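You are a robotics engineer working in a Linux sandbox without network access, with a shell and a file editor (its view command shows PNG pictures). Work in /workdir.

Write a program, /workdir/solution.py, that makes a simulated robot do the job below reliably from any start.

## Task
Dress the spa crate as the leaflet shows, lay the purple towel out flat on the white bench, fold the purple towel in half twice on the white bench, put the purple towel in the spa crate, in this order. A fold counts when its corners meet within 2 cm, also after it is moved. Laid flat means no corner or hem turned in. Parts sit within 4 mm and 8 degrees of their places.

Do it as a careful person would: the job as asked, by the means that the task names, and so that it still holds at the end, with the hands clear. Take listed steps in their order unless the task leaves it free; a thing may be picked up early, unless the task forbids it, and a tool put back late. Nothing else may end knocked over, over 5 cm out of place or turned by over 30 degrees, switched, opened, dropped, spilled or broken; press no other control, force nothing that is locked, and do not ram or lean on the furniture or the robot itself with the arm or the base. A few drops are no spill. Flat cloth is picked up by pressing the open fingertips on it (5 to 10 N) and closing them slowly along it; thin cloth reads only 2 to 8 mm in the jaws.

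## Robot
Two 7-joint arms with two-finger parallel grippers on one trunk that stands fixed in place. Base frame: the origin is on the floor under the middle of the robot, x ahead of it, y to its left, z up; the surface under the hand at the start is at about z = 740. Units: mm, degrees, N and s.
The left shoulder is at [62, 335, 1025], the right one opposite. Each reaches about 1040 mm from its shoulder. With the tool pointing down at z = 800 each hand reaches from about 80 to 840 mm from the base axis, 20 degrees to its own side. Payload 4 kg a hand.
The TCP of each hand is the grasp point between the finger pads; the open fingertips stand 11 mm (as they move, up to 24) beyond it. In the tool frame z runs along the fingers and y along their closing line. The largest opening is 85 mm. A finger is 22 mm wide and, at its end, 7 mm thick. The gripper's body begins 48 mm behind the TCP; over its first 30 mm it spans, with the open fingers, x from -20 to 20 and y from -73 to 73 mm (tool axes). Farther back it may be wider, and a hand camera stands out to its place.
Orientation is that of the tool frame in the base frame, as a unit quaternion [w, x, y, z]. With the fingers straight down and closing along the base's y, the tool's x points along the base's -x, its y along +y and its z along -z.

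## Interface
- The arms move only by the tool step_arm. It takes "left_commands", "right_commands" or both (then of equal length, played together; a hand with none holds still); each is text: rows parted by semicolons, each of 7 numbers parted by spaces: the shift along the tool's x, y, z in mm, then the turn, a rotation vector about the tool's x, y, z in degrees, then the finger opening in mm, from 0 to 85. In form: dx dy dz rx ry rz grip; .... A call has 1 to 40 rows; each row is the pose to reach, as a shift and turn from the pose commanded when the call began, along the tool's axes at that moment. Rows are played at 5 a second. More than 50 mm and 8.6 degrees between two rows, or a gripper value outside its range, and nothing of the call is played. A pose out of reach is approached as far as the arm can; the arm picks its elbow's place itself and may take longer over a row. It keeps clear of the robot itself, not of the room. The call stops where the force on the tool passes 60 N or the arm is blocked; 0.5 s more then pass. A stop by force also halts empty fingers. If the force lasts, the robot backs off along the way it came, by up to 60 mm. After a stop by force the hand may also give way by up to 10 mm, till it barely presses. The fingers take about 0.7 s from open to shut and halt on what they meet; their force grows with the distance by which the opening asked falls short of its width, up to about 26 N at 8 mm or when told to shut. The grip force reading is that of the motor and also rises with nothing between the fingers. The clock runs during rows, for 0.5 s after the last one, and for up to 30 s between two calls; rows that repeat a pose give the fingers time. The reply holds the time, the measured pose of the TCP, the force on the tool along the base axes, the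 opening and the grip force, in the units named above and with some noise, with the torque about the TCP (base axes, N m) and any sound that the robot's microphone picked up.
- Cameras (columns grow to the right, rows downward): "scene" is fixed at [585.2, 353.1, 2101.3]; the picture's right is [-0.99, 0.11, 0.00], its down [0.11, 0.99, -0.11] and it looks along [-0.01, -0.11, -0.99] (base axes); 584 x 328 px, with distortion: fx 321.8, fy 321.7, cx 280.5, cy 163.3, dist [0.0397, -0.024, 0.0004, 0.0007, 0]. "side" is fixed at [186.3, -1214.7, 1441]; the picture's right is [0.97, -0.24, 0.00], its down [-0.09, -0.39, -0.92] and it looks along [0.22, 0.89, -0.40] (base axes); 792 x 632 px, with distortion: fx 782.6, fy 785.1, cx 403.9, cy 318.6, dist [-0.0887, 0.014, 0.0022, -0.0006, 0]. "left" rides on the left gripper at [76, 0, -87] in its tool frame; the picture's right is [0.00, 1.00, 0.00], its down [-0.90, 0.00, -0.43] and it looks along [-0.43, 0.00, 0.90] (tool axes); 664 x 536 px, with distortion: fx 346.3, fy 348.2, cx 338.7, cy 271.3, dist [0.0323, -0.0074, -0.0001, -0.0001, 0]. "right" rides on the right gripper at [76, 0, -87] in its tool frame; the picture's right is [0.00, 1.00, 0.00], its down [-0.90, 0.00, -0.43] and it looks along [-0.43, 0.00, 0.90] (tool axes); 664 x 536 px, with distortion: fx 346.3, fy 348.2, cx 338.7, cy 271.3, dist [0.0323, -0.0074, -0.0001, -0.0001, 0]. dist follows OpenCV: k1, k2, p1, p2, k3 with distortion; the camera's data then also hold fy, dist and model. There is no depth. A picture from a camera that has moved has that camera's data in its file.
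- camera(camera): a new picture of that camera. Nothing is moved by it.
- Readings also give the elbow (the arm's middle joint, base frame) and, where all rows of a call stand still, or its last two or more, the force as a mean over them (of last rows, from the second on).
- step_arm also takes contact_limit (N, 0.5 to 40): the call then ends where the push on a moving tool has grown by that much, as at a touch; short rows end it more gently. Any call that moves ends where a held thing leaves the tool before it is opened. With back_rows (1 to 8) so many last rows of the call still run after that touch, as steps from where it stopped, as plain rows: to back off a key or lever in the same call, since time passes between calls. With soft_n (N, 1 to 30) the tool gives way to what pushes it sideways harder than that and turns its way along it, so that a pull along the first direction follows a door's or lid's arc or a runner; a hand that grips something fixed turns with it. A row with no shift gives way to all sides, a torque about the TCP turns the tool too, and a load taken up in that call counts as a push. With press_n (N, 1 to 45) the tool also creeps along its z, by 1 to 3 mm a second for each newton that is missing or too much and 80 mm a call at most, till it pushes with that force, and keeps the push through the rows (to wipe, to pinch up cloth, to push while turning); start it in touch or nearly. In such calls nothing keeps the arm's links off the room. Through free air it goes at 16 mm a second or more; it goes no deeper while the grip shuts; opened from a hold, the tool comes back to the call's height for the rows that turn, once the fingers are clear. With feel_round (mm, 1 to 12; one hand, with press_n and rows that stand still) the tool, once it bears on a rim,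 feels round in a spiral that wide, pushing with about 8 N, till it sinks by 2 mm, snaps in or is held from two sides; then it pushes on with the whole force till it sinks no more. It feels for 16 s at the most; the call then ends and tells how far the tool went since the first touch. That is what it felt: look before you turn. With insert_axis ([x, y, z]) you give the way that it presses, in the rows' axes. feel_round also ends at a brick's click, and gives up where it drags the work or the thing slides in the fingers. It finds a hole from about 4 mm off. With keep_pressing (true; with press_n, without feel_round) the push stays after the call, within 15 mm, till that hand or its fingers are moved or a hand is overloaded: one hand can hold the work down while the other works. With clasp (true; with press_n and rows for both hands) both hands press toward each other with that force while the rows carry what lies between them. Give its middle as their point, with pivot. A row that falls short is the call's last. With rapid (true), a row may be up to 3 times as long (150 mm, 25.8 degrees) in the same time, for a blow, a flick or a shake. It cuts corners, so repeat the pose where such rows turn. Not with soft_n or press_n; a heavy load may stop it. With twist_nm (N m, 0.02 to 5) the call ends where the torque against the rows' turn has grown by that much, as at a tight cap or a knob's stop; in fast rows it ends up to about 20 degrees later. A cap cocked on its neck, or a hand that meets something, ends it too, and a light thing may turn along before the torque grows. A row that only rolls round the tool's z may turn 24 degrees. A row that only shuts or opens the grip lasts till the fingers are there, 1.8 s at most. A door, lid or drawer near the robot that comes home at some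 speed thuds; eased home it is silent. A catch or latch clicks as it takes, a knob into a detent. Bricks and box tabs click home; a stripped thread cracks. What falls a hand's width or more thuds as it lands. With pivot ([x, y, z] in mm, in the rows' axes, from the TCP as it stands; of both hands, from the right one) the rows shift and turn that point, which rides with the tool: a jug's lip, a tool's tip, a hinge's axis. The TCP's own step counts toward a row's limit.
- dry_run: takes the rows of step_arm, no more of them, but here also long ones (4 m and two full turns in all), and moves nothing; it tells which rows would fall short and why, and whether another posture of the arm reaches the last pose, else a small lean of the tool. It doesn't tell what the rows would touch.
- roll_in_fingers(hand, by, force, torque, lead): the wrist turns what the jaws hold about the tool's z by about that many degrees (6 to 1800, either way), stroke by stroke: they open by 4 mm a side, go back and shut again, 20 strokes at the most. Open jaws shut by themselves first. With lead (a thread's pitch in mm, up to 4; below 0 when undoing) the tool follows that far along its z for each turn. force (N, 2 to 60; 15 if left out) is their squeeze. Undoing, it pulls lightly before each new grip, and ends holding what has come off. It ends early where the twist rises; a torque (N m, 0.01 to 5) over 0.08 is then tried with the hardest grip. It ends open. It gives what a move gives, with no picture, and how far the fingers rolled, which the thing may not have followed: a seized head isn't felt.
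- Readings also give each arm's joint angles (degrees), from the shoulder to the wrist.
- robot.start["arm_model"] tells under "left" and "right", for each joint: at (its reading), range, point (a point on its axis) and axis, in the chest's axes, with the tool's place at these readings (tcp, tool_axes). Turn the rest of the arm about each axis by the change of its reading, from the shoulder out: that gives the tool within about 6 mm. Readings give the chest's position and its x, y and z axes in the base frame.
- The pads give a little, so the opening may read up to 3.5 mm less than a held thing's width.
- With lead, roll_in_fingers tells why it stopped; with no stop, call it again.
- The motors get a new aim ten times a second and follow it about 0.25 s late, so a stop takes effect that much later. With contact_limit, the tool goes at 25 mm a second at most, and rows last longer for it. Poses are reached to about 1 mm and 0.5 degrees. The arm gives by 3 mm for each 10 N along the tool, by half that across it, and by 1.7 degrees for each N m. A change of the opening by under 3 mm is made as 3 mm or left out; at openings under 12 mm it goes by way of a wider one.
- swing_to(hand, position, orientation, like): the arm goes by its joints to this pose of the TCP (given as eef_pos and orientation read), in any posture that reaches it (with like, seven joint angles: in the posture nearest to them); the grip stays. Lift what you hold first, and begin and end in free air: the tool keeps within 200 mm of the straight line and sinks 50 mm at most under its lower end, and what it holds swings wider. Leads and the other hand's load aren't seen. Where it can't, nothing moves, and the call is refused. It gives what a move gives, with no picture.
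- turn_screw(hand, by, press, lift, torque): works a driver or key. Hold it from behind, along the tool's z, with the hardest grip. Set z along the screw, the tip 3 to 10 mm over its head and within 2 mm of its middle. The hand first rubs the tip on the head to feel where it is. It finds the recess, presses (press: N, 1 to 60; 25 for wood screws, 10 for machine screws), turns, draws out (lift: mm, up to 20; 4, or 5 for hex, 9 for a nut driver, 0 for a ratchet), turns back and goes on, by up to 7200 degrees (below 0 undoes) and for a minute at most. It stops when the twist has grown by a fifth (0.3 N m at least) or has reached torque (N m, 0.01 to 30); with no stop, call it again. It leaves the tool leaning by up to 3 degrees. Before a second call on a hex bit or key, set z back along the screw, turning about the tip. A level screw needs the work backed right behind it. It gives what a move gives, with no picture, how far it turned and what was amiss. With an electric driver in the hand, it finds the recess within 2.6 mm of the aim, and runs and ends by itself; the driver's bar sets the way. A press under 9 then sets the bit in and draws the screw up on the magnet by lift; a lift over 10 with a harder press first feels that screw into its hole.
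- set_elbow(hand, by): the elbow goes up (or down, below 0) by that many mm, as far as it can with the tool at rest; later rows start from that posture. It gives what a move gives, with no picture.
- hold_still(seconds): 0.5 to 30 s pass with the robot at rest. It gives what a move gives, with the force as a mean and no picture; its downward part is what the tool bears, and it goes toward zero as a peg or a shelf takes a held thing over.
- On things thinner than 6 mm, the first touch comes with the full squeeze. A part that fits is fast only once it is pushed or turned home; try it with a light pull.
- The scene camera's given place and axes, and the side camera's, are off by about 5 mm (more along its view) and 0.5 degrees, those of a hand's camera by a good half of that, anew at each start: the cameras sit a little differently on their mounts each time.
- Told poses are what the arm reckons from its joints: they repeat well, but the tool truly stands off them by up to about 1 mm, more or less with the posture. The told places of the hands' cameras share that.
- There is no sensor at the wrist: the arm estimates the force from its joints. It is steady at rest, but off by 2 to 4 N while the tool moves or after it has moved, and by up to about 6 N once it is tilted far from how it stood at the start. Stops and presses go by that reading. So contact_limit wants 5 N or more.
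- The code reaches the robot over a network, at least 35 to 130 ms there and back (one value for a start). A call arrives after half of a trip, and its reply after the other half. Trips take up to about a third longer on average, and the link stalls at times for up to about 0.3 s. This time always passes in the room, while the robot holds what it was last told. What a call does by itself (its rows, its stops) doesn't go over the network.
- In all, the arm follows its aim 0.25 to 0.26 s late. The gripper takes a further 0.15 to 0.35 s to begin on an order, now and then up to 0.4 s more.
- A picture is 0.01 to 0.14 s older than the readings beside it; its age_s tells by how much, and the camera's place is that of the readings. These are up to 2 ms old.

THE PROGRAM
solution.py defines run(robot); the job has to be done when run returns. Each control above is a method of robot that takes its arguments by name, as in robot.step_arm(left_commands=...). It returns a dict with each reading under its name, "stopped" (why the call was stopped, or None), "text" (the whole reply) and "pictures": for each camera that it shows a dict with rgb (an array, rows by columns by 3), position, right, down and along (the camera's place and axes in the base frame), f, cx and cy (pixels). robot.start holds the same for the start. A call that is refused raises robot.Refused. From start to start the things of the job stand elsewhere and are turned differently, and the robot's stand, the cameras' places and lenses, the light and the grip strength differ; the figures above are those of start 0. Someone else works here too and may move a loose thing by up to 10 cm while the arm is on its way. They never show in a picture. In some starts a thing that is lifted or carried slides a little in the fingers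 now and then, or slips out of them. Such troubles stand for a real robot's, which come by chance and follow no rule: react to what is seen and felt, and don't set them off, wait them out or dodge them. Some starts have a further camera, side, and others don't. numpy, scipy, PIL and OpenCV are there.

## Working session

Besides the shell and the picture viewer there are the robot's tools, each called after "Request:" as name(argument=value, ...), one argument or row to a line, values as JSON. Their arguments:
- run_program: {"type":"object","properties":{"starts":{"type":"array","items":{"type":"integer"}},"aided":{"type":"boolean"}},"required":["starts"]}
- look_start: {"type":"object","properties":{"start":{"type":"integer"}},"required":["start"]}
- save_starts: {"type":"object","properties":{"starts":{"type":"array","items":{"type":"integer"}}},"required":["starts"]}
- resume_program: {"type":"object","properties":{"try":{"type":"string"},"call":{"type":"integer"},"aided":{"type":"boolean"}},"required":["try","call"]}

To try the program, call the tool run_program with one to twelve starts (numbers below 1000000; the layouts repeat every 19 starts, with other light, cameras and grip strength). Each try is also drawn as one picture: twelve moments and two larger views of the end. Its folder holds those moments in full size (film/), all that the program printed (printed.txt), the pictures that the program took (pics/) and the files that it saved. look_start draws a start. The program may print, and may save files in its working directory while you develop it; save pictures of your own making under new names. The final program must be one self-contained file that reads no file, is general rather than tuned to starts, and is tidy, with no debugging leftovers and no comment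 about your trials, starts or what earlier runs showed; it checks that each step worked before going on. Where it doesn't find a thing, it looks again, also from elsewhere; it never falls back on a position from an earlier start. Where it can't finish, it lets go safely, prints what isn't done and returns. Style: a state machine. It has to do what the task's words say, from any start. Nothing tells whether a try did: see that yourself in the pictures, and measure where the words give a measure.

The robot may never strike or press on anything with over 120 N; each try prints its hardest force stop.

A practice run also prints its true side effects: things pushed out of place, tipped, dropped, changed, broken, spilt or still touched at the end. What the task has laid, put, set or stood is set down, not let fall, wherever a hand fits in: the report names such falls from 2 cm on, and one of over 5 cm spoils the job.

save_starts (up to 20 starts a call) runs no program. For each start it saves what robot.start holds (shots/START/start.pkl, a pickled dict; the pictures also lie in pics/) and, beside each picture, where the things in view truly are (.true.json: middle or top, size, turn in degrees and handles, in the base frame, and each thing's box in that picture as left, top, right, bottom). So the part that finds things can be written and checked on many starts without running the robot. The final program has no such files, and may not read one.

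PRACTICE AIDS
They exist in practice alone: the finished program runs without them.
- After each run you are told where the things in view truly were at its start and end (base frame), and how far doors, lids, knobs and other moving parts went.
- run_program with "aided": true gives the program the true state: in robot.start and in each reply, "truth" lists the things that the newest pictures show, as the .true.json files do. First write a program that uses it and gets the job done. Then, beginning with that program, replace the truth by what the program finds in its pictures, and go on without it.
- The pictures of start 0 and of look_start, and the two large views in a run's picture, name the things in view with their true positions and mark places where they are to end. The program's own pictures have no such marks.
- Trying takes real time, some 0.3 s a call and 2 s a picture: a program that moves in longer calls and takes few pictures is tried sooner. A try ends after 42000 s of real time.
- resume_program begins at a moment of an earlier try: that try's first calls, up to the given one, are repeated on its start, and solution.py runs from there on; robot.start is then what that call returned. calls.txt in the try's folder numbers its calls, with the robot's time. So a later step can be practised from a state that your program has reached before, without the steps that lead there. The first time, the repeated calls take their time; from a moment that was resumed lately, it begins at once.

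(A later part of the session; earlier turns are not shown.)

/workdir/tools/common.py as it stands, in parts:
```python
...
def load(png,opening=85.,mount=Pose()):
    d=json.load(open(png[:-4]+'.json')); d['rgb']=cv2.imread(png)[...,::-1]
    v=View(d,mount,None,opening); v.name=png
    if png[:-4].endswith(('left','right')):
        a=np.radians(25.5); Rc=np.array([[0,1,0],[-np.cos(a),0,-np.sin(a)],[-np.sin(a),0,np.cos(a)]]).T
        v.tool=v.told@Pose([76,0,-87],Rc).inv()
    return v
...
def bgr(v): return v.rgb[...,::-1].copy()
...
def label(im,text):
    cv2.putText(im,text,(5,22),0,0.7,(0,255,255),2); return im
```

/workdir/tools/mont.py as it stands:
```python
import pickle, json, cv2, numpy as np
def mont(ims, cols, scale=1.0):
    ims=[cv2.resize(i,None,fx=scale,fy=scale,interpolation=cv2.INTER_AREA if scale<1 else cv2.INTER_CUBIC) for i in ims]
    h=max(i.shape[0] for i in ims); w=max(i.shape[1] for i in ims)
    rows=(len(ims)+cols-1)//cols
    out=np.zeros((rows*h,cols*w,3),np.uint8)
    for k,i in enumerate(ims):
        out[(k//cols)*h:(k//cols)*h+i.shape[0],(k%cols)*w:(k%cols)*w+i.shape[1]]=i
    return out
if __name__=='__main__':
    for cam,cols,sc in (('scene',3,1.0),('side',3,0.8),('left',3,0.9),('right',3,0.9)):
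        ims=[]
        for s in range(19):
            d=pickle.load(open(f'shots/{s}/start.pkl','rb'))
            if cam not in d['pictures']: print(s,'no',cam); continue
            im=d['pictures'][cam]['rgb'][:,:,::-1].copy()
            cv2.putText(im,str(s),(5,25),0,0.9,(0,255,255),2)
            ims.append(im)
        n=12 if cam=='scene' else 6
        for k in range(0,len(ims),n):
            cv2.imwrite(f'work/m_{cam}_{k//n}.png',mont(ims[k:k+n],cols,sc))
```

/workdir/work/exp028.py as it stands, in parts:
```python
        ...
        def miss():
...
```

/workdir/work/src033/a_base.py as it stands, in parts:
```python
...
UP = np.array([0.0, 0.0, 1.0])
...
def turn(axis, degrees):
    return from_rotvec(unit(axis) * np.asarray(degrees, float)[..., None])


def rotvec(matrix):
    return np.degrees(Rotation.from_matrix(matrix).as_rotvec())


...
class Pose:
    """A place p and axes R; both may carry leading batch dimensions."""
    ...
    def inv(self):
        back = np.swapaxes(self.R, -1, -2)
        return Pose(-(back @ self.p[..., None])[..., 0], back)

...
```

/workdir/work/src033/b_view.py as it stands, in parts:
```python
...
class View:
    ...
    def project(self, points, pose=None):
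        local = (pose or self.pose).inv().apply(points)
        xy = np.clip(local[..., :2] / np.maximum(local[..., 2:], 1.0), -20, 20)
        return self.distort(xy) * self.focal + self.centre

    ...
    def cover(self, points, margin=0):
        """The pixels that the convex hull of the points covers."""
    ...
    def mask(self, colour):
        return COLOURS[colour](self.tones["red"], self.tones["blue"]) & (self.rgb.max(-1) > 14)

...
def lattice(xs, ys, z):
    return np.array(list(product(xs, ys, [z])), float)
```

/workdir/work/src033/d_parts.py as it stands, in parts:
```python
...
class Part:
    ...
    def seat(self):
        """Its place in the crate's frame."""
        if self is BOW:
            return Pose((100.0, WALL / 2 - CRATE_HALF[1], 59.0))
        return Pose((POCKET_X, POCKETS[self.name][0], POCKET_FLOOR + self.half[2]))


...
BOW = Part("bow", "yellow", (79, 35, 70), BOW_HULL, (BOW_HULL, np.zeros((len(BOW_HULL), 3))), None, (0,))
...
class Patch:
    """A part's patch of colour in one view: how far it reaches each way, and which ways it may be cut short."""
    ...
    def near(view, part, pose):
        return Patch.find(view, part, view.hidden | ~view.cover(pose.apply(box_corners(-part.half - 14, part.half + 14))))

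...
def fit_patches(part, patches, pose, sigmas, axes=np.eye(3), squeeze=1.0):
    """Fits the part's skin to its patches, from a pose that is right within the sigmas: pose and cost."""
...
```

View /workdir/runs/033_start318/film.png

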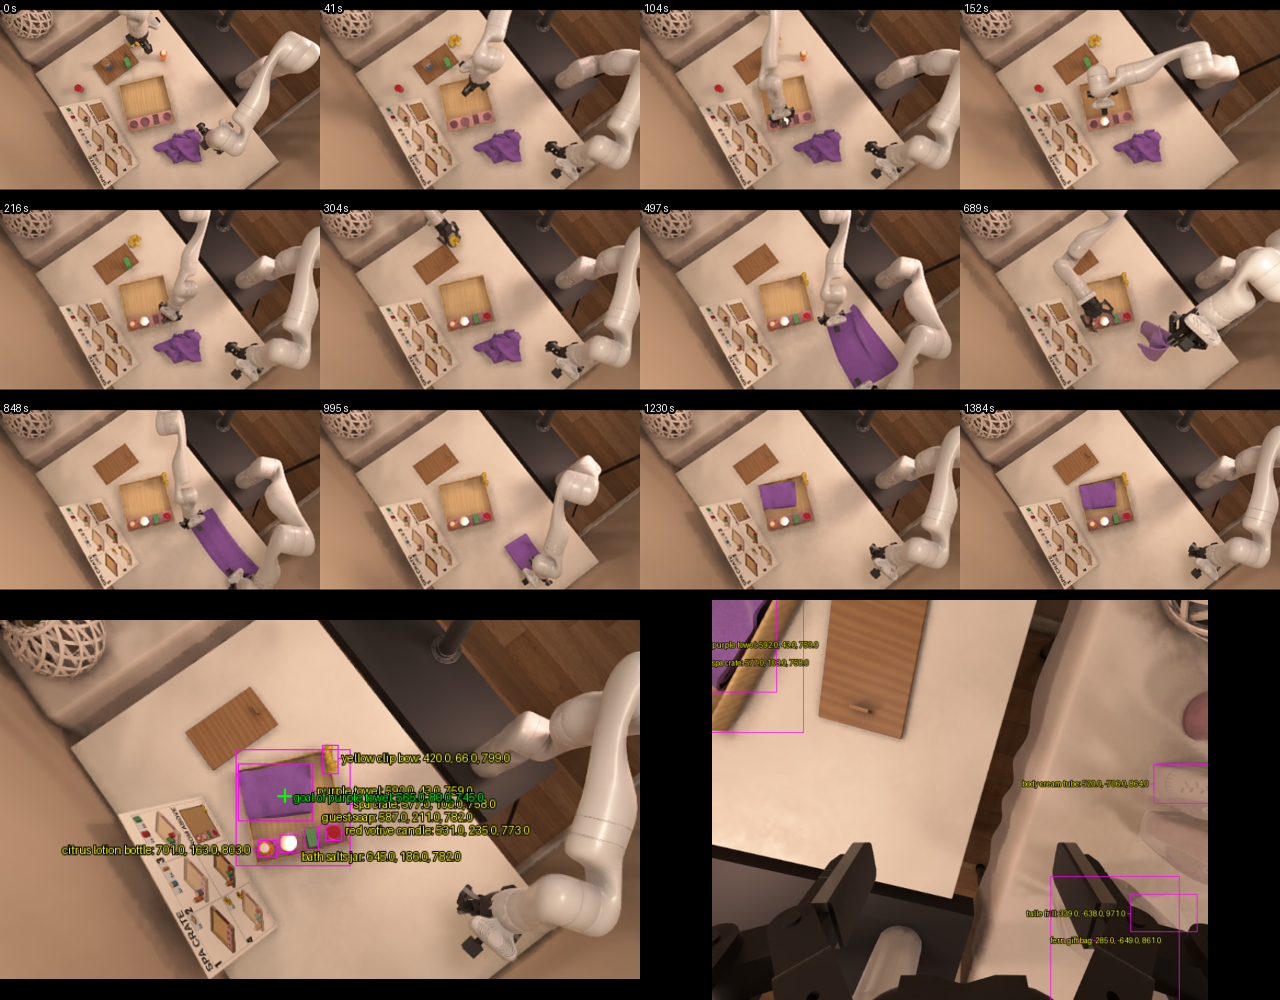

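```bash
cd /workdir && cat > work/b318.py <<'E'
exec(open('/workdir/tools/common.py').read())
d='/workdir/runs/033_start318/pics/'
ns=['542_left','544_left','546_left','548_left','550_left','554_right']
vs=[load(d+n+'.png') for n in ns]
C=Pose((577,108,740),turn(UP,-113))
pose=C@BOW.seat()
print(pose.p)
ims=[]
for n,v in zip(ns,vs):
    im=bgr(v); p=Patch.near(v,BOW,pose); m=v.mask('yellow') if True else None
    print(n, None if p is None else (p.area,p.cut.mean()))
    px=v.project(pose.p); cv2.circle(im,tuple(int(x) for x in px),3,(0,0,255),-1)
    cs=cv2.findContours(m.astype(np.uint8),cv2.RETR_LIST,cv2.CHAIN_APPROX_NONE)[0]; cv2.drawContours(im,cs,-1,(255,0,0),1)
    ims.append(label(im,n))
cv2.imwrite('/workdir/work/a.png',mont(ims,3,0.75))
for i in range(1,5):
    ps=[p for p in (Patch.near(v,BOW,pose) for v in vs[i-1:i+1]) if p]
    if ps:
        seen,cost=fit_patches(BOW,ps,pose,(3,2,3,4,4,3)); miss=pose.inv()@seen; print(i,len(ps),cost,miss.p,rotvec(miss.R))
E
python work/b318.py; cat src/d_parts.py
```

```text
[420.1   65.96 799.  ]
542_left None
544_left None
546_left None
548_left (np.float64(474.1717374305944), np.float64(0.0))
550_left (np.float64(484.441080600038), np.float64(0.0))
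554_right (np.float64(3519.39706934574), np.float64(0.0))
3 1 132.49683784881861 [-1.79  3.2  -4.76] [-1.42 -4.81  5.9 ]
4 2 138.78320011300795 [ -8.42   7.74 -17.96] [ -6.41 -25.56  -2.49]


# ---------------------------------------------------------------- the parts
# Each has its frame in its middle, with z toward its top.

WAYS = heading(np.arange(0.0, 360, 10))


class Part:
    """A part's size, its hull, its coloured skin (points, normals), its white band and where the fingers take it."""

    def __init__(self, name, colour, size, hull, skin, band, holds):
        self.name, self.colour, self.half = name, colour, np.array(size) / 2
        self.hull, self.skin, self.band, self.holds = np.array(hull, float), np.array(skin, float), band, holds
        self.round = size[0] == size[1]

    def rests(self):
        """The ways it can rest: its axes and the height of its middle."""
        yaws = turn(UP, np.arange(0.0, 360, 30))
        if self is BOW:
            return [(axes, height) for tilt, height in BOW_RESTS for axes in yaws @ turn((1, 0, 0), tilt)]
        lying = yaws @ turn((1, 0, 0), 90)
        if self.round:
            return [(np.eye(3), self.half[2])] + [(axes, self.half[1]) for axes in lying[:6]]
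        return ([(axes, self.half[2]) for axes in turn(UP, np.arange(0.0, 180, 30))]
                + [(axes, self.half[1]) for axes in lying[:6]]
                + [(axes @ turn(UP, 90), self.half[0]) for axes in lying[:6]])

    def plain(self, eye):
        """The points of the skin that face the eye squarely enough to show their colour."""
        points, normals = self.skin
        return points[(unit(eye - points) * normals).sum(-1) >= 0.55 * norm(normals)]

    def flipped(self, pose):
        """The pose that shows the same patch of colour upside down."""
        heights = self.skin[0][:, 2]
        return pose @ Pose((heights.max() + heights.min()) * UP, turn((0, 1, 0), 180))

    def seat(self):
        """Its place in the crate's frame."""
        if self is BOW:
            return Pose((100.0, WALL / 2 - CRATE_HALF[1], 59.0))
        return Pose((POCKET_X, POCKETS[self.name][0], POCKET_FLOOR + self.half[2]))


def rims(*circles):
    """Points and normals of circles given by radius, height and the normal's angle over the level."""
    return (np.vstack([radius * WAYS + z * UP for radius, z, _ in circles]),
            np.vstack([np.cos(np.radians(a)) * WAYS + np.sin(np.radians(a)) * UP for _, _, a in circles]))


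SOAP_HULL = box_corners((-25, -13, -34), (25, 13, 34))
BOW_HULL = [(7, 7, -36), (-7, 7, -36), (6, -5, -35), (-8, -4, -35), (36, 8, -21), (-34, 11, -17),
            (38, -3, -13), (-37, -1, -19), (39, 6, 1), (-39, 7, -5), (38, -2, 12), (-39, -6, -2),
            (36, 1, 17), (-35, 7, 16), (31, -10, 23), (-33, -7, 22), (18, 15, 26), (-23, 4, 30),
            (21, -6, 29), (-19, -12, 28), (-1, 16, 31), (-3, -5, 32), (-1, 6, 36), (-23, -18, 20)]
BOW_RESTS = (80, 13.0), (-82, 14.0)
JAR = Part("jar", "blue", (46, 46, 68), rims((23, -34, 0), (23, 33.5, 0))[0],
           rims((23, -34, -90), (23, -34, 0), (23, 18.5, 0)), 11.5, (24, 14, 4))
BOTTLE = Part("bottle", "orange", (40, 40, 110), rims((20, -54.5, 0), (20, 30, 0))[0],
              rims((20, -54.5, -90), (20, -54.5, 0), (20, 30, 0), (20, 30, 55), (13, 36, 55)), 22, (22, 14, 0))
CANDLE = Part("candle", "red", (40, 40, 50), rims((20, -24.5, 0), (20, 24.5, 0))[0],
              rims((20, -24.5, -90), (20, -24.5, 0), (20, 24.5, 0), (20, 24.5, 90)), 11.5, (30, 26, 20, 12, 4))
SOAP = Part("soap", "green", (50, 26, 68), SOAP_HULL,
            (np.tile(SOAP_HULL, (3, 1)), np.vstack([np.sign(SOAP_HULL) * axis for axis in np.eye(3)])), 30.5, (24, 14, 4))
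BOW = Part("bow", "yellow", (79, 35, 70), BOW_HULL, (BOW_HULL, np.zeros((len(BOW_HULL), 3))), None, (0,))
PARTS = (JAR, BOTTLE, CANDLE, SOAP, BOW)


class Patch:
    """A part's patch of colour in one view: how far it reaches each way, and which ways it may be cut short."""

    def __init__(self, view, part, mask, barred):
        self.view, self.mask = view, mask
        pixels = np.argwhere(mask)[:, ::-1].astype(float)
        reach = pixels @ WAYS[:, :2].T
        self.reach = reach.max(0) + 0.3
        others = np.any([view.mask(other.colour) for other in PARTS if other is not part], axis=0)
        rim = ndimage.binary_dilation(ndimage.binary_opening(others, iterations=2) | barred, iterations=3)[mask]
        self.cut = (reach > self.reach - 1.0)[rim].any(0)
        self.place = view.on_plane(pixels.mean(0), BENCH_Z + 25)
        self.area = len(pixels) * view.pixel_size(self.place) ** 2

    @staticmethod
    def find(view, part, barred):
        """The largest patch of the part's colour outside the barred pixels, or None."""
        mask = ndimage.binary_opening(view.mask(part.colour) & ~barred, np.ones((2, 2)))
        if not mask.any():
            return None
        place = view.on_plane(np.median(np.argwhere(mask), 0)[::-1], BENCH_Z + 25)
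        labels, _ = ndimage.label(ndimage.binary_dilation(mask, iterations=int(2 + 4 / view.pixel_size(place))))
        patch = Patch(view, part, mask & (labels == np.bincount(labels[mask]).argmax()), barred)
        return patch if patch.area > 120 else None

    @staticmethod
    def near(view, part, pose):
        return Patch.find(view, part, view.hidden | ~view.cover(pose.apply(box_corners(-part.half - 14, part.half + 14))))

    def lies_on(self, part, pose):
        """Whether the patch keeps within the part's skin at that pose."""
        margin = max(2, 2.5 / self.view.pixel_size(pose.p))
        return self.view.cover(pose.apply(part.skin[0]), margin)[self.mask].mean() > 0.95

    def misfit(self, whole, plain):
        """How far the patch reaches beyond the whole skin, or falls short of what should show plainly, each way."""
        size = self.view.pixel_size(whole.reshape(-1, 3).mean(0))
        spare, short = ((self.view.project(points) @ WAYS[:, :2].T).max(-2, initial=-1e4) - self.reach
                        for points in (whole, plain))
        misfit = np.minimum(spare, 0) + (0.7 * np.maximum(short, 0) + 0.1 * np.clip(spare, 0, 4 / size)) * ~self.cut
        return misfit * size / np.hypot(0.5, 0.7 * size)


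def fit_patches(part, patches, pose, sigmas, axes=np.eye(3), squeeze=1.0):
    """Fits the part's skin to its patches, from a pose that is right within the sigmas: pose and cost."""
    scale, near = np.array([squeeze, 1, 1]), pose
    for _ in range(2):
        plain = [part.plain(near.inv().apply(patch.view.pose.p)) * scale for patch in patches]

        def residuals(x):
            trial = pose.nudged(x, axes)
            return np.hstack([patch.misfit(trial.apply(part.skin[0] * scale), trial.apply(points))
                              for patch, points in zip(patches, plain)]) / 1.5

        change, cost = fit(residuals, sigmas, (30, 15, 8, 4, 2, 1, 1))
        near = pose.nudged(change, axes)
    return near, cost / len(patches)


def outline(view, hull, pose):
    """Points along the outline of a hull, some pixels apart, and the outline's normals in the picture."""
    pixels = view.project(pose.apply(hull))
    order = cv2.convexHull(pixels.astype(np.float32), returnPoints=False)[:, 0]
    order = np.append(order, order[0])
    length = np.append(0, np.cumsum(norm(np.diff(pixels[order], axis=0))))
    marks = (np.arange(48) + 0.5) / 48 * length[-1]
    points = np.stack([np.interp(marks, length, hull[order, k]) for k in range(3)], -1)
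    along = unit(np.diff(pixels[order], axis=0))[np.searchsorted(length, marks) - 1]
    return points, along[:, ::-1] * [1, -1]


def fit_outline(part, views, pose, sigmas):
    """Fits the part's outline to the edges near it: the pose, and the share of the outline that has an edge."""
    near = pose
    for reach in (5, 2.5, 1.2):
        matches, shown = [], 0
        for view in views:
            points, normals = outline(view, part.hull, near)
            pixels, size = view.project(near.apply(points)), view.pixel_size(near.p)
            covered = view.hidden
            if part is BOTTLE:
                covered = covered | view.cover(near.apply(rims((13, 36, 0), (13, 55, 0))[0]), 1)
            found, good = view.steps(pixels, normals, max(2.0, reach / size), covered)
            matches.append((view, points[good], found[good], normals[good], np.hypot(0.7, 0.4 / size)))
            shown += (sample(covered, pixels, 1) < 0.1).sum()

        def residuals(x):
            return np.hstack([((view.project(pose.nudged(x).apply(points)) - found) * normals).sum(-1) / noise
                              for view, points, found, normals, noise in matches])

        change, _ = fit(residuals, sigmas, (12, 6, 3, 2, 1, 1))
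        near = pose.nudged(change)
    return near, (np.abs(residuals(change[None])) < 1.5).sum() / max(shown, 20)


def band_share(part, pose, views):
    """How plainly the white band shows where this pose puts it."""
    share = 0.0
    for view in views:
        eye = pose.inv().apply(view.pose.p)
        if part.round:
            points = part.half[0] * heading(bearing(eye) + np.linspace(-45, 45, 25))
        elif abs(eye[1]) > 0.4 * norm(eye):
            points = lattice(np.linspace(-21, 21, 25), [np.sign(eye[1]) * part.half[1]], 0)
        else:
            continue
        pixels = view.project(pose.apply(points + (part.band + np.arange(-2.0, 2.1))[:, None, None] * UP))
        depth = np.hypot(view.tones["red"], view.tones["blue"])
        pale = np.clip(1 - sample(depth, pixels, 9) / np.median(depth[view.mask(part.colour)]), 0, 1)
        share += (pale * (sample(view.hidden, pixels, 1) < 0.1)).mean(-1).max() / view.pixel_size(pose.p)
    return share


def notch_share(pose, patches):
    """How much yellow lies in the two notches beside the bow's clip."""
    notches = pose.apply([(x, 4, z) for x in (-21, -15, 15, 21) for z in (-31, -25)])
    return np.mean([sample(patch.mask, patch.view.project(notches)) for patch in patches])


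def pose_part(part, patches, surfaces):
    """The resting pose that explains the patches and the outline best, and the doubt about it (below 1: little)."""
    views, level = [patch.view for patch in patches], (0.2, 0.2)
    place = max(patches, key=lambda patch: patch.area).place
    fits = []
    for axes, height in part.rests():
        pose, cost = fit_patches(part, patches, Pose(at(place, BENCH_Z + 4 + height), axes), (200, 200, 4, *level, 30))
        surface = min(surfaces(pose.p), key=lambda z: abs(BENCH_Z + z + height - pose.p[2]))
        fits.append((pose.at_height(BENCH_Z + surface + height), cost))
    if part is BOW:
        pose, cost = min(fits, key=lambda found: found[1] + 40 * notch_share(found[0], patches) - 2 * found[0].R[2, 1])
        return fit_patches(part, patches, pose, (5, 5, 0.2, *level, 5))[0], cost / 45
    fits = [(*found, (5, 5, 0.3, *level, 5)) for found in fits[:1] + sorted(fits[1:], key=lambda found: found[1])[:3]]
    if len(patches) > 1:
        pose, cost = fit_patches(part, patches, min(fits, key=lambda found: found[1])[0], (30, 30, 15, 12, 12, 30))
        fits.append((pose, cost + 12, (5, 5, 3, 3, 3, 5)))
    options = []
    for pose, cost, sigmas in fits:
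        if abs(pose.R[2, 2]) < 0.7:
            pose = max(pose, part.flipped(pose), key=lambda option: band_share(part, option, views))
        pose, share = fit_outline(part, views, pose, sigmas)
        options.append((cost + 50 * (1 - share), pose))
    cost, pose = min(options, key=lambda option: option[0])
    return pose, cost / 50


def follow_part(part, view, pose, sigmas):
    """The part's pose from one more view, given how it may have moved; None unless the view bears it out."""
    patch = Patch.near(view, part, pose)
    if part is BOW:
        pose, cost = fit_patches(part, [patch], pose, sigmas) if patch else (None, np.inf)
        return pose if cost < 30 else None
    starts = [pose] + ([fit_patches(part, [patch], pose, np.multiply(sigmas, 3))[0]] if patch else [])
    for start in starts:
        found, share = fit_outline(part, [view], start, sigmas)
        if share > 0.55 and (patch is None or patch.lies_on(part, found)):
            return found
    return None
```

View /workdir/work/a.png

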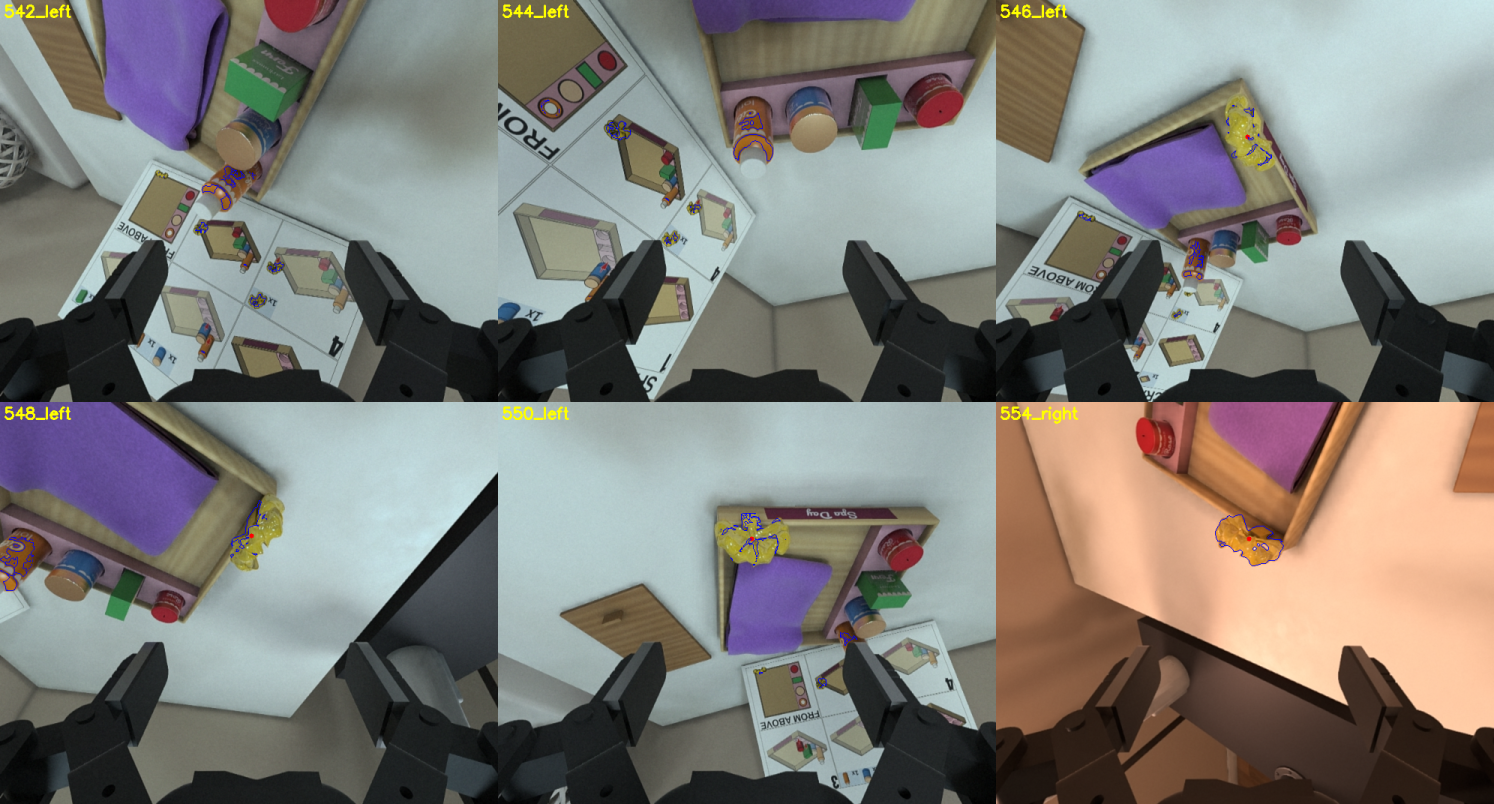

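```bash
cd /workdir && cat src/b_view.py
```

```text
# ---------------------------------------------------------------- pictures

COLOURS = {
    "purple": lambda red, blue: (blue > 0.27) & (red > 0) & (red < blue),
    "pink": lambda red, blue: (red > 0.14) & (red < 0.6) & (blue > -0.08) & (blue < 0.22),
    "wood": lambda red, blue: (red > 0.08) & (red < 0.6) & (blue < -0.2) & (blue > -0.62),
    "teak": lambda red, blue: (red > 0.185) & (red < 0.6) & (blue < -0.17) & (blue > -0.62),
    "white": lambda red, blue: np.hypot(red, blue) < 0.12,
    "yellow": lambda red, blue: ndimage.binary_dilation((blue < -0.6) & (red > -0.1) & (red < 0.33), iterations=10,
                                                        mask=(blue < -0.27) & (red > -0.1) & (red < -0.36 * blue)),
    "orange": lambda red, blue: (blue < -0.62) & (red > 0.38),
    "red": lambda red, blue: (red > 0.85) & (blue > -0.3) & (blue < 0.6),
    "green": lambda red, blue: (red < -0.25) & (blue < -0.15),
    "blue": lambda red, blue: (red < -0.2) & (blue > 0.15),
}


class View:
    """One picture with its camera; a hand's camera comes with the correction of its mount and the fingers' place."""

    def __init__(self, picture, mount=Pose(), tool=None, opening=85.0):
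        self.rgb = np.ascontiguousarray(picture["rgb"], np.uint8)
        axes = np.array([picture["right"], picture["down"], picture["along"]], float).T
        self.told = Pose(picture["position"], Rotation.from_matrix(axes).as_matrix())
        self.pose = self.told @ mount
        self.tool, self.opening = tool, opening
        self.focal = np.array([picture["f"], picture.get("fy", picture["f"])], float)
        self.centre = np.array([picture["cx"], picture["cy"]], float)
        self.dist = np.array(picture.get("dist", np.zeros(5)), float)
        self.size = np.array(self.rgb.shape[1::-1])

    def distort(self, xy):
        k1, k2, p1, p2, k3 = self.dist
        x, y = xy[..., 0], xy[..., 1]
        r2 = np.minimum(x * x + y * y, 3.0)
        gain = 1 + r2 * (k1 + r2 * (k2 + r2 * k3))
        return np.stack([x * gain + 2 * p1 * x * y + p2 * (r2 + 2 * x * x),
                         y * gain + p1 * (r2 + 2 * y * y) + 2 * p2 * x * y], -1)

    def project(self, points, pose=None):
        local = (pose or self.pose).inv().apply(points)
        xy = np.clip(local[..., :2] / np.maximum(local[..., 2:], 1.0), -20, 20)
        return self.distort(xy) * self.focal + self.centre

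    def rays(self, pixels):
        seen = (np.asarray(pixels, float) - self.centre) / self.focal
        xy = seen.copy()
        for _ in range(6):
            xy += seen - self.distort(xy)
        return unit(np.concatenate([xy, np.ones_like(xy[..., :1])], -1) @ self.pose.R.T)

    def on_plane(self, pixels, z):
        rays = self.rays(pixels)
        return self.pose.p + rays * ((z - self.pose.p[2]) / np.minimum(rays[..., 2], -1e-3))[..., None]

    def pixel_size(self, point):
        """What a pixel measures at the point, in mm."""
        return max((point - self.pose.p) @ self.pose.R[:, 2], 30.0) / self.focal[0]

    def cover(self, points, margin=0):
        """The pixels that the convex hull of the points covers."""
        canvas = np.zeros(self.rgb.shape[:2], np.uint8)
        hull = cv2.convexHull(np.round(self.project(points)).astype(np.int32))
        cv2.fillConvexPoly(canvas, hull, 1)
        if margin >= 1:
            cv2.polylines(canvas, [hull], True, 1, int(2 * margin))
        return canvas > 0

    @cached_property
    def hidden(self):
        """The pixels that the camera's own fingers take, and the picture's border."""
        mask = np.ones(self.rgb.shape[:2], bool)
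        mask[3:-3, 3:-3] = False
        tip, half = tip_reach(self.opening), self.opening / 2
        for side in (1, -1) if self.tool else ():
            finger = box_corners((-12, half, tip - 40), (12, half + 14, tip + 1))
            links = np.vstack([box_corners((-18, half - 1, tip - 52), (18, half + 26, tip - 38)),
                               box_corners((-21, 8, -85), (21, 70, -78))])
            for points in (finger, links):
                mask |= self.cover(self.tool.apply(points * [1, side, 1]), 3)
        return mask

    @cached_property
    def tones(self):
        """Redness and blueness (log ratios to green, against the white bench) and log brightness."""
        level = np.log(cv2.GaussianBlur(self.rgb.astype(np.float32), (0, 0), 0.7) + 4)
        red, blue = level[..., 0] - level[..., 1], level[..., 2] - level[..., 1]
        pale = (np.hypot(red - 0.17, blue + 0.16) < 0.11) & (self.rgb[..., 1] > 110)
        white = (np.median(red[pale]), np.median(blue[pale])) if pale.mean() > 0.05 else (0.17, -0.16)
        return {"red": red - white[0], "blue": blue - white[1], "light": level[..., 1]}

    def mask(self, colour):
        return COLOURS[colour](self.tones["red"], self.tones["blue"]) & (self.rgb.max(-1) > 14)

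    def steps(self, pixels, normals, reach, covered, tones=None):
        """Looks along each normal for the steepest step (a rise of the tone named): where it is, if there is one."""
        steps = np.arange(-reach - 2, reach + 2.1, 0.5)
        probes = pixels[:, None] + steps[:, None] * normals[:, None]
        probes = probes + np.array([-1.5, 0, 1.5])[:, None, None, None] * (normals[:, ::-1] * [1, -1])[:, None]

        def profile(image, order=1):
            return ndimage.gaussian_filter1d(sample(image, probes).mean(0), 1.3, order=order) * 2

        if tones is None:
            slope = norm(np.dstack([profile(self.rgb[..., k]) for k in range(3)])) / (profile(self.rgb[..., 1], 0) + 60)
        else:
            slope = sum(profile(self.tones[tone]) * (tones == tone)[:, None] for tone in set(tones))
        peak = slope[:, 3:-3].argmax(1) + 3
        before, top, after = (slope[np.arange(len(peak)), peak + k] for k in (-1, 0, 1))
        offset = steps[peak] + 0.25 * (before - after) / np.minimum(before - 2 * top + after, -1e-6)
        found = pixels + offset[:, None] * normals
        good = (top > 0.025) & (top >= before) & (top >= after)
        return found, good & (sample(covered, pixels, 1) < 0.1) & (sample(covered, found, 1) < 0.1)


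def sample(image, pixels, outside=0.0):
    return ndimage.map_coordinates(image.astype(np.float32, copy=False), np.moveaxis(pixels, -1, 0)[::-1],
                                   order=1, cval=outside)


def largest(mask):
    labels, _ = ndimage.label(mask)
    return labels == np.bincount(labels[mask]).argmax() if mask.any() else mask


class Grid:
    """A top view of part of the bench: rows run along x, columns along y."""

    def __init__(self, low, high, cell):
        self.low, self.cell = np.array(low, float), cell
        self.xy = np.stack(np.meshgrid(*[np.arange(a, b, cell) for a, b in zip(low, high)], indexing="ij"), -1)

    def draw(self, view, image, z, outside=0.0):
        return sample(image, view.project(np.dstack([self.xy, np.full(self.xy.shape[:2], z)])), outside)

    def index(self, xy):
        return (np.asarray(xy)[..., :2] - self.low) / self.cell

    def place(self, index):
        return self.low + np.asarray(index) * self.cell


def locate(views, marks, yaws, cell=5.0):
    """Where on the bench a pattern of marks (colour, weight, points) fits the views best: its pose and its score."""
    grid = Grid((0, -650), (1200, 900), cell)
    layers = {}
    for colour, _, points in marks:
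        for z in set(points[:, 2]) - {z for c, z in layers if c == colour}:
            seen = [grid.draw(v, np.where(v.hidden, 0, v.mask(colour) - 0.25), BENCH_Z + z) for v in views]
            layers[colour, z] = np.clip(np.sum(seen, 0), 0, 0.75) / 0.75
    rim = int(260 / cell)
    rows, columns = np.array(grid.xy.shape[:2]) - 2 * rim
    best = (-np.inf, None)
    for yaw in yaws:
        score = np.zeros((rows, columns), np.float32)
        for colour, weight, points in marks:
            for (i, j), z in zip(np.round(points @ turn(UP, yaw)[:2].T / cell).astype(int) + rim, points[:, 2]):
                score += weight / len(points) * layers[colour, z][i:i + rows, j:j + columns]
        score = cv2.GaussianBlur(score, (0, 0), 1.0)
        if score.max() > best[0]:
            index = np.array(np.unravel_index(score.argmax(), score.shape)) + rim
            best = (score.max(), Pose(at(grid.place(index), BENCH_Z), turn(UP, yaw)))
    return best[1], best[0]


def fit(residuals, sigmas, scales=(8, 4, 2, 1, 1, 1)):
    """Robust least squares for numbers expected within their sigmas of zero: the numbers and the cost left."""
    sigmas = np.asarray(sigmas, float)
    x, probes = np.zeros(len(sigmas)), np.vstack([np.zeros(len(sigmas)), 0.05 * np.eye(len(sigmas))])
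    for scale in scales:
        r = residuals(x + probes)
        slopes, weights = (r[1:] - r[0]) / 0.05, 1 / (1 + (r[0] / scale) ** 2)
        x = x - np.linalg.solve(slopes * weights @ slopes.T + np.diag(sigmas ** -2.0),
                                slopes @ (weights * r[0]) + x / sigmas ** 2)
    return x, np.log1p(residuals(x[None])[0] ** 2).sum() + ((x / sigmas) ** 2).sum()


def lattice(xs, ys, z):
    return np.array(list(product(xs, ys, [z])), float)
```

```bash
cd /workdir && cat src/f_rig.py
```

```text
# ---------------------------------------------------------------- moving

PARKS = {"left": Pose((430, 540, 1100), tool_axes(10, 12)), "right": Pose((440, -370, 1100), tool_axes(15, 12))}


class Rig:
    """The robot's controls in terms of poses in the base frame."""

    def __init__(self, robot):
        self.robot = robot
        self.reading = dict(robot.start)
        chest = np.array(robot.start["chest position"], float)
        self.arms = {hand: Arm(robot.start["arm_model"][hand], chest) for hand in HANDS}
        self.grip = {hand: min(85.0, self.opening(hand)) for hand in HANDS}
        self.mount = {hand: Pose() for hand in HANDS}
        self.fell_short = False

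    def pose(self, hand):
        w, x, y, z = self.reading[hand + "_orientation"]
        return Pose(self.reading[hand + "_eef_pos"], Rotation.from_quat([x, y, z, w]).as_matrix())

    def opening(self, hand):
        return self.reading[hand + "_opening"]

    def force(self, hand):
        return np.array(self.reading[hand + "_force"], float)

    def joints(self, hand):
        return np.array(self.reading[hand + "_joint angles"], float)

    def swivel(self, hand):
        angles = np.arange(-120.0, 121.0, 3.0)
        elbows = [self.arms[hand].solve(self.pose(hand), angle)[2] for angle in angles]
        return angles[np.argmin(norm(np.array(elbows) - self.reading[hand + "_elbow"]))]

    def look(self, camera):
        picture = self.robot.camera(camera=camera)["pictures"][camera]
        if camera not in HANDS:
            return View(picture)
        return View(picture, self.mount[camera], self.pose(camera), self.opening(camera))

    def note(self, reply):
        self.reading.update(reply)
        return reply["stopped"]

    def play(self, rows, **options):
        """Plays {hand: [(pose, opening), ...]}; gives the reason of a stop, or None."""
        count = max(len(track) for track in rows.values())
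        origin = {hand: self.pose(hand) for hand in rows}
        for first in range(0, count, 40):
            commands = {}
            for hand, track in rows.items():
                track = (track + track[-1:] * count)[first:min(count, first + 40)]
                back = origin[hand].inv()
                steps = [(back @ pose, grip) for pose, grip in track]
                commands[hand + "_commands"] = "; ".join(
                    " ".join("%.2f" % v for v in (*step.p, *rotvec(step.R), grip)) for step, grip in steps)
                origin[hand], self.grip[hand] = track[-1]
            stopped = self.note(self.robot.step_arm(**commands, **options))
            self.fell_short = "out of reach" in self.reading["text"]
            if stopped or self.fell_short:
                return stopped or "out of reach"
        return None

    def track(self, hand, poses, grip=None, step=45.0, swing=8.0, start=None):
        """Rows that lead through the poses, each of at most `step` mm and `swing` degrees."""
        grip = self.grip[hand] if grip is None else grip
        rows, last = [], start or self.pose(hand)
        for pose in poses:
            count = int(np.ceil(max(norm(pose.p - last.p) / step, norm(rotvec(last.R.T @ pose.R)) / swing, 1e-6)))
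            rows += [(between(last, pose, k / count), grip) for k in range(1, count + 1)]
            last = pose
        return rows

    def move(self, hand, *poses, grip=None, step=45.0, swing=8.0, rest=0, **options):
        rows = self.track(hand, poses, grip, step, swing)
        return self.play({hand: rows + rows[-1:] * rest}, **options)

    def together(self, paths, step=25.0, **options):
        """Leads the hands through {hand: [pose, ...]}, so that they reach their poses at the same times."""
        rows, last = {hand: [] for hand in paths}, {hand: self.pose(hand) for hand in paths}
        for leg in zip(*paths.values()):
            count = max(len(self.track(hand, [pose], step=step, start=last[hand])) for hand, pose in zip(paths, leg))
            for hand, pose in zip(paths, leg):
                rows[hand] += [(between(last[hand], pose, k / count), self.grip[hand]) for k in range(1, count + 1)]
                last[hand] = pose
        return self.play(rows, **options)

    def shift(self, hand, by, **options):
        return self.move(hand, self.pose(hand).moved(by), **options)

    def set_grip(self, hand, grip, rows=1, **options):
        """Takes the fingers to an opening, evenly over so many rows."""
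        here = self.pose(hand)
        widths = np.linspace(min(85.0, self.opening(hand)), grip, rows + 1)[1:]
        return self.play({hand: [(here, max(0.0, width)) for width in widths]}, **options)

    def sweep(self, hand, start, goal, solids):
        """Poses from start to goal, by the roll and the detour that keep the joints free and the hand clear."""
        arm, axis = self.arms[hand], np.cross(start.R[:, 2], goal.R[:, 2])
        lean = unit(axis) * angle_between(start.R[:, 2], goal.R[:, 2])
        roll = rotvec((from_rotvec(lean) @ start.R).T @ goal.R)[2]
        middle = (start.p + goal.p) / 2
        outward = unit(at(middle - arm.shoulder, 0))
        inward = (at(arm.shoulder + 520 * outward, middle[2]) - middle) * 0.7
        upright = np.cross(unit(start.R[:, 2] + goal.R[:, 2]), unit(0.4 * outward - UP)) * 57
        options = []
        for whole, bulge, swing in product((roll, roll - 360 * np.sign(roll)), (0 * UP, inward), (0 * UP, upright)):
            count = int(np.ceil(max((norm(goal.p - start.p) + 2 * norm(bulge)) / 45,
                                    (np.hypot(norm(lean), whole) + 2 * norm(swing)) / 8, 1e-6)))
            share = np.linspace(0, 1, count + 1)[:, None]
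            arc = np.sin(np.pi * share)
            path = Pose(start.p + share * (goal.p - start.p) + arc * bulge,
                        from_rotvec(arc * swing) @ from_rotvec(share * lean) @ start.R @ from_rotvec(share * whole * UP))
            last = np.unwrap(arm.solve(path)[0][:, 6], period=360)
            last += 360 * np.round((self.joints(hand)[6] - last[0]) / 360)
            ease = np.minimum(arm.ease(path), 160 - np.abs(last))[count // 6:]
            room = clearance(path, self.grip[hand], solids)
            options.append((min(ease.min(), 14) + 3 * min(room.min(), 15) - 0.15 * count, path))
        path = max(options, key=lambda option: option[0])[1]
        return [path[k] for k in range(1, len(path.p))]

    def route(self, hand, goal, height, solids, grip=None, step=45.0):
        """Rows up to a height, across and down to the goal."""
        here = self.pose(hand)
        start, end = here.at_height(max(here.p[2], height)), goal.at_height(max(goal.p[2], height))
        poses = [start] * int(start.p[2] > here.p[2] + 1) + self.sweep(hand, start, end, solids)
        return self.track(hand, poses + [goal] * int(end.p[2] > goal.p[2] + 1), grip, step + 0.1, 8.1)

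    def swing(self, hand, goal):
        """Goes by the joints into the usual posture, elbow up; tells whether it did."""
        x, y, z, w = Rotation.from_matrix(goal.R).as_quat().tolist()
        try:
            return not self.note(self.robot.swing_to(hand=hand, position=goal.p.tolist(), orientation=[w, x, y, z],
                                                     like=self.arms[hand].solve(goal)[0].tolist()))
        except self.robot.Refused:
            return False

    def raise_elbows(self, *hands):
        for hand in hands:
            if abs(self.swivel(hand)) > 20 and self.pose(hand).p[2] > BENCH_Z + 90:
                self.note(self.robot.set_elbow(hand=hand, by=200))

    def travel(self, goals, height, solids, grip=None, step=45.0):
        """Takes each hand to its goal over everything lower than the height; tells whether they got there."""
        self.raise_elbows(*goals)
        stopped = self.play({hand: self.route(hand, goal, height, solids, grip, step) for hand, goal in goals.items()})
        if self.fell_short:
            for hand, goal in goals.items():
                if not self.is_at(hand, goal):
                    self.move(hand, self.pose(hand).at_height(max(self.pose(hand).p[2], 1020)))
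                    self.swing(hand, PARKS[hand])
                    stopped = self.play({hand: self.route(hand, goal, height, solids, grip, step)})
        return (not stopped or self.fell_short) and all(self.is_at(hand, goal) for hand, goal in goals.items())

    def is_at(self, hand, goal):
        miss = goal.inv() @ self.pose(hand)
        return norm(miss.p) < 6 and norm(rotvec(miss.R)) < 3
```

```bash
cd /workdir && cat > work/wb.py <<'E'
exec(open('/workdir/tools/common.py').read())
def white(v):
    level = np.log(cv2.GaussianBlur(v.rgb.astype(np.float32), (0, 0), 0.7) + 4)
    red, blue = level[..., 0] - level[..., 1], level[..., 2] - level[..., 1]
    m = v.cover(lattice((220,700),(-380,760),740)) & ~v.hidden
    g=v.rgb[...,1]
    if m.sum()<2000: return np.array([np.nan]*4)
    m &= g>0.8*np.percentile(g[m],90)
    return np.array([np.median(red[m]),np.median(blue[m]),np.median(g[m]),(v.rgb.max(-1)[m]>=254).mean()])
for s in range(310,322):
    out=[]
    for cam in ('scene','left','right'):
        fs=sorted(glob.glob(f'runs/033_start{s}/pics/*_{cam}.png'))[1:]
        W=np.array([white(load(f)) for f in fs[:4]+fs[4::12]])
        out.append('%s %s sd %s'%(cam[0],np.nanmedian(W,0),(np.nanpercentile(W[:,:2],75,0)-np.nanpercentile(W[:,:2],25,0))))
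    print(s,*out)
E
python work/wb.py
```

```text
310 s [  0.15  -0.15 192.     0.  ] sd [0. 0.] l [  0.16  -0.14 177.     0.  ] sd [0.01 0.01] r [  0.12  -0.14 193.     0.  ] sd [0.02 0.01]
311 s [  0.15  -0.14 154.     0.  ] sd [0. 0.] l [  0.17  -0.15 150.     0.  ] sd [0.01 0.01] r [  0.17  -0.15 161.     0.  ] sd [0.01 0.01]
312 s [  0.16  -0.15 169.     0.  ] sd [0. 0.] l [  0.17  -0.17 173.5    0.  ] sd [0.01 0.01] r [  0.2  -0.2 166.    0. ] sd [0.   0.01]
313 s [  0.2  -0.2 174.    0. ] sd [0. 0.] l [  0.2   -0.19 157.5    0.  ] sd [0.   0.01] r [  0.18  -0.19 165.     0.  ] sd [0.01 0.01]
314 s [  0.18  -0.17 189.     0.01] sd [0. 0.] l [  0.17  -0.18 169.     0.  ] sd [0. 0.] r [  0.17  -0.18 190.     0.  ] sd [0.02 0.01]
315 s [  0.13  -0.14 186.     0.  ] sd [0. 0.] l [  0.2   -0.16 207.     0.47] sd [0.08 0.01] r [  0.11  -0.12 215.     0.  ] sd [0.03 0.01]
316 s [  0.16  -0.14 173.     0.  ] sd [0. 0.] l [  0.14  -0.13 170.     0.  ] sd [0. 0.] r [  0.21  -0.15 171.     0.01] sd [0. 0.]
317 s [  0.16  -0.17 175.     0.  ] sd [0. 0.] l [  0.17  -0.17 171.     0.  ] sd [0.   0.01] r [  0.16  -0.17 167.     0.  ] sd [0.   0.01]
318 s [  0.21  -0.17 167.     0.  ] sd [0. 0.] l [ -0.1  -0.  184.    0. ] sd [0.01 0.01] r [  0.26  -0.21 175.5    0.03] sd [0.01 0.  ]
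319 s [  0.19  -0.17 177.     0.  ] sd [0. 0.] l [  0.21  -0.19 173.     0.  ] sd [0.   0.01] r [  0.19  -0.19 174.     0.  ] sd [0.01 0.01]
320 s [  0.2   -0.16 194.     0.18] sd [0. 0.] l [  0.1   -0.15 183.5    0.  ] sd [0.02 0.01] r [  0.18  -0.2  195.5    0.15] sd [0.01 0.  ]
321 s [  0.19  -0.16 174.     0.  ] sd [0. 0.] l [  0.22  -0.17 169.5    0.  ] sd [0.01 0.01] r [  0.22  -0.2  165.5    0.  ] sd [0.01 0.01]
```

```bash
cd /workdir && cat work/st4.py | head -40; for s in 214 215 216 217 218 219 220 222 224 225 226 228; do echo == $s; awk '/^fold_across/{p=1} /^fetch|^start_over|ACCEPTED/{p=0} p' runs/032_start$s/log.txt | grep -E "layers .* f2|pinch|release|NOOK" | sed -e 's/undererr.*proud/proud/' -e 's/ c[0-3]@[0-9]*//' -e 's/#[0-9]*//' -e 's/f2 try0 TRUE//' | cut -c1-130 | sed -n '3p;4p;5p;6p;8p' ; done
```

```text
import glob,re,sys
P=r'PACK (\d+) +(\S+),(\S+) (\S+),(\S+) (\S+),(\S+) z (.*)'
for f in sorted(glob.glob('runs/%s_start*/log.txt'%sys.argv[1])):
    print('==',f[14:-8]); var=None; held=''
    for l in open(f):
        m=re.search(P,l)
        if l.startswith('VAR'): var=int(l.split()[1])
        if 'HELD' in l: held=l.split('HELD')[1].strip()
        if 'LOST' in l: print('   ',l.strip()[:110])
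        if m and 'see' in l:
            print('%4s %2s | %3s,%3s %3s,%3s %3s,%3s z%s | %s'%('' if var is None else 'C' if var==99 else format(var,'04b')[::-1],*m.groups()[:7],re.sub(r'[\[\].]','',m[8]),held)); var=None; held=''
== 214
    layers   +7,+4 +5,+6 -3,+4 max 10 z [ 3  8 14 21] proud +10,-1 true +10,+2
  pinch  ['l [554. 552.] lean 0/28 m-3'] [13.6]
  release  [('l', array([489.,  34., 760.]), 11.9, array([2., 1., 5.]))]
    layers   +7,+6 +7,+9 +3,+2 max 11 z [ 8 12 21 27] proud +4,+3 true +4,+7
    layers   +6,+6 +5,+7 -0,+7 max 9 z [ 8 11 21 28] proud +6,+2 true +6,+0
== 215
    layers   +2,+2 +5,-3 -4,-11 max 15 z [ 4  9 18 22] proud +10,+10 true +9,+13
  pinch  ['l [512. 564.] lean 0/22 m-4'] [12.8]
  release  [('l', array([519., 132., 763.]), 11.2, array([-2.,  2.,  9.]))]
    layers   -15,+10 -9,+22 -19,+16 max 25 z [16  8 24 34] proud +19,+4 true +19,+5
    layers   -7,+7 -1,+14 -5,+13 max 14 z [20  8 23 47] proud +5,+3 true +5,+1
== 216
    layers   +2,-3 -8,+13 -11,+14 max 22 z [ 3  9  8 18] proud +12,-3 true +13,+0
  pinch  ['l [529. 560.] lean 0/22 m-8'] [13.7]
  release  [('l', array([469.,  67., 764.]), 10.1, array([2., 2., 5.]))]
    layers   +12,-1 +12,+8 +8,+10 max 14 z [ 8  8 17 23] proud +4,-1 true +4,+0
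    layers   +10,-4 +10,+7 +8,+8 max 12 z [ 8  8 13 23] proud +4,+1 true +2,+0
== 217
    layers   +7,-6 +9,+5 +0,+1 max 11 z [ 3  7 14 23] proud +10,-1 true +9,+4
  pinch  ['l [565. 566.] lean 0/22 m-5'] [13.3]
  release  [('l', array([454.,  32., 761.]), 11.2, array([-0.,  1.,  5.]))]
    layers   +7,-0 +10,+8 +1,-6 max 17 z [ 8 13 17 37] proud +9,+14 true +9,+14
    layers   +7,-0 +9,+3 +1,+1 max 9 z [ 8 13 18 33] proud +8,+1 true +8,+2
== 218
    layers   +7,+1 +5,+4 -1,+2 max 8 z [ 3  9 16 21] proud +7,+1 true +8,+2
  pinch  ['l [526. 558.] lean 0/28 m-3'] [13.6]
  release  [('l', array([545.,  37., 762.]), 12.1, array([-1.,  0.,  6.]))]
    layers   -4,+9 -1,+10 -11,+8 max 14 z [ 8 14 20 25] proud +9,+2 true +11,+2
    layers   -1,+10 -1,+11 -1,+10 max 11 z [ 8 13 19 30] proud +1,+1 true +1,+1
== 219
    layers   +11,+17 +12,+17 -6,+16 max 21 z [14 10 32 35] proud +19,+3 true +18,+1
  pinch  ['l [522. 543.] lean 0/28 m-3'] [9.5]
  release  [('l', array([569., 110., 761.]), 9.2, array([ 2., -3.,  5.]))]
    layers   -5,+29 -10,+27 -27,+29 max 39 z [ 8  9 16 26] proud +21,-1 true +27,+0
    layers   -0,+29 -0,+30 -15,+36 max 39 z [ 8  9 23 56] proud +18,+1 true +15,-0
== 220
    layers   +4,+1 +7,+5 -4,+6 max 11 z [ 4 10 16 21] proud +11,+0 true +11,+0
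  pinch  ['l [624. 576.] lean 0/22 m-7'] [12.0]
  release  [('l', array([540.,  52., 763.]), 10.4, array([1., 3., 7.]))]
    layers   +9,+1 +8,+9 +1,-4 max 15 z [ 8 13 18 31] proud +2,+1 true +8,+13
    layers   +9,+1 +9,+9 -0,-0 max 13 z [ 8 10 15 29] proud +7,+8 true +9,+9
== 222
    layers   +3,-4 +2,-0 -2,+7 max 11 z [ 3  8 14 24] proud +6,-2 true +5,+0
  pinch  ['l [700. 538.] lean 25/22 m-13'] [9.9]
  release  [('l', array([361.,  91., 762.]), 9.7, array([-0.,  1.,  6.]))]
    layers   +147,-20 +151,-12 +148,+3 max 152 z [11  8  9 13] proud +1,+5 true +3,-0
== 224
    layers   -1,+12 -9,+19 -17,+11 max 21 z [ 3  8 14 23] proud +14,+10 true +17,+8
  pinch  ['l [584. 571.] lean 0/22 m-8'] [14.0]
  release  [('l', array([476.,  82., 762.]), 11.2, array([1., 1., 6.]))]
    layers   +23,+21 +17,+32 +16,+28 max 36 z [ 8  8  8 17] proud +5,+2 true +7,+4
    layers   +25,+14 +23,+26 +18,+26 max 35 z [ 8  8 10 17] proud +4,+2 true +7,+0
== 225
    layers   +0,+0 +2,-5 +2,-11 max 11 z [ 3  9 15 21] proud +3,+5 true -0,+11
  pinch  ['l [699. 547.] lean 15/22 m-11'] [13.2]
  release  [('l', array([444.,  97., 763.]), 10.8, array([0., 2., 8.]))]
    layers   +3,+12 +6,+9 +16,+17 max 23 z [ 8 10 16 10] proud -0,+1 true +0,+0
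    layers   +7,+9 +10,+7 +18,+13 max 22 z [ 8  8 13  9] proud +6,+1 true +0,+0
== 226
    layers   +4,+0 +7,+2 -3,-2 max 11 z [ 3  9 15 21] proud +9,+3 true +10,+4
  pinch  ['l [534. 558.] lean 0/28 m-2'] [14.4]
  release  [('l', array([540., 127., 764.]), 11.6, array([ 2., -2.,  9.]))]
    layers   -19,+3 -2,+5 -4,+0 max 19 z [16 27 40 51] proud +3,+3 true +4,+5
    layers   -19,+0 +1,+6 -9,+6 max 21 z [13 23 40 52] proud +1,-2 true +10,+0
== 228
    layers   -3,+7 +3,+6 -14,+1 max 17 z [ 4  8 16 22] proud +17,+4 true +17,+6
  pinch  ['l [711. 575.] lean 20/22 m-8'] [11.5]
  release  [('l', array([397., 176., 760.]), 9.9, array([2., 3., 6.]))]
    layers   -1,+22 +8,+24 -15,+28 max 32 z [ 9  8 20 32] proud +22,-2 true +23,+0
    layers   -9,+21 +1,+12 -7,+22 max 23 z [ 8 12 16 46] proud +7,+1 true +8,+0
```

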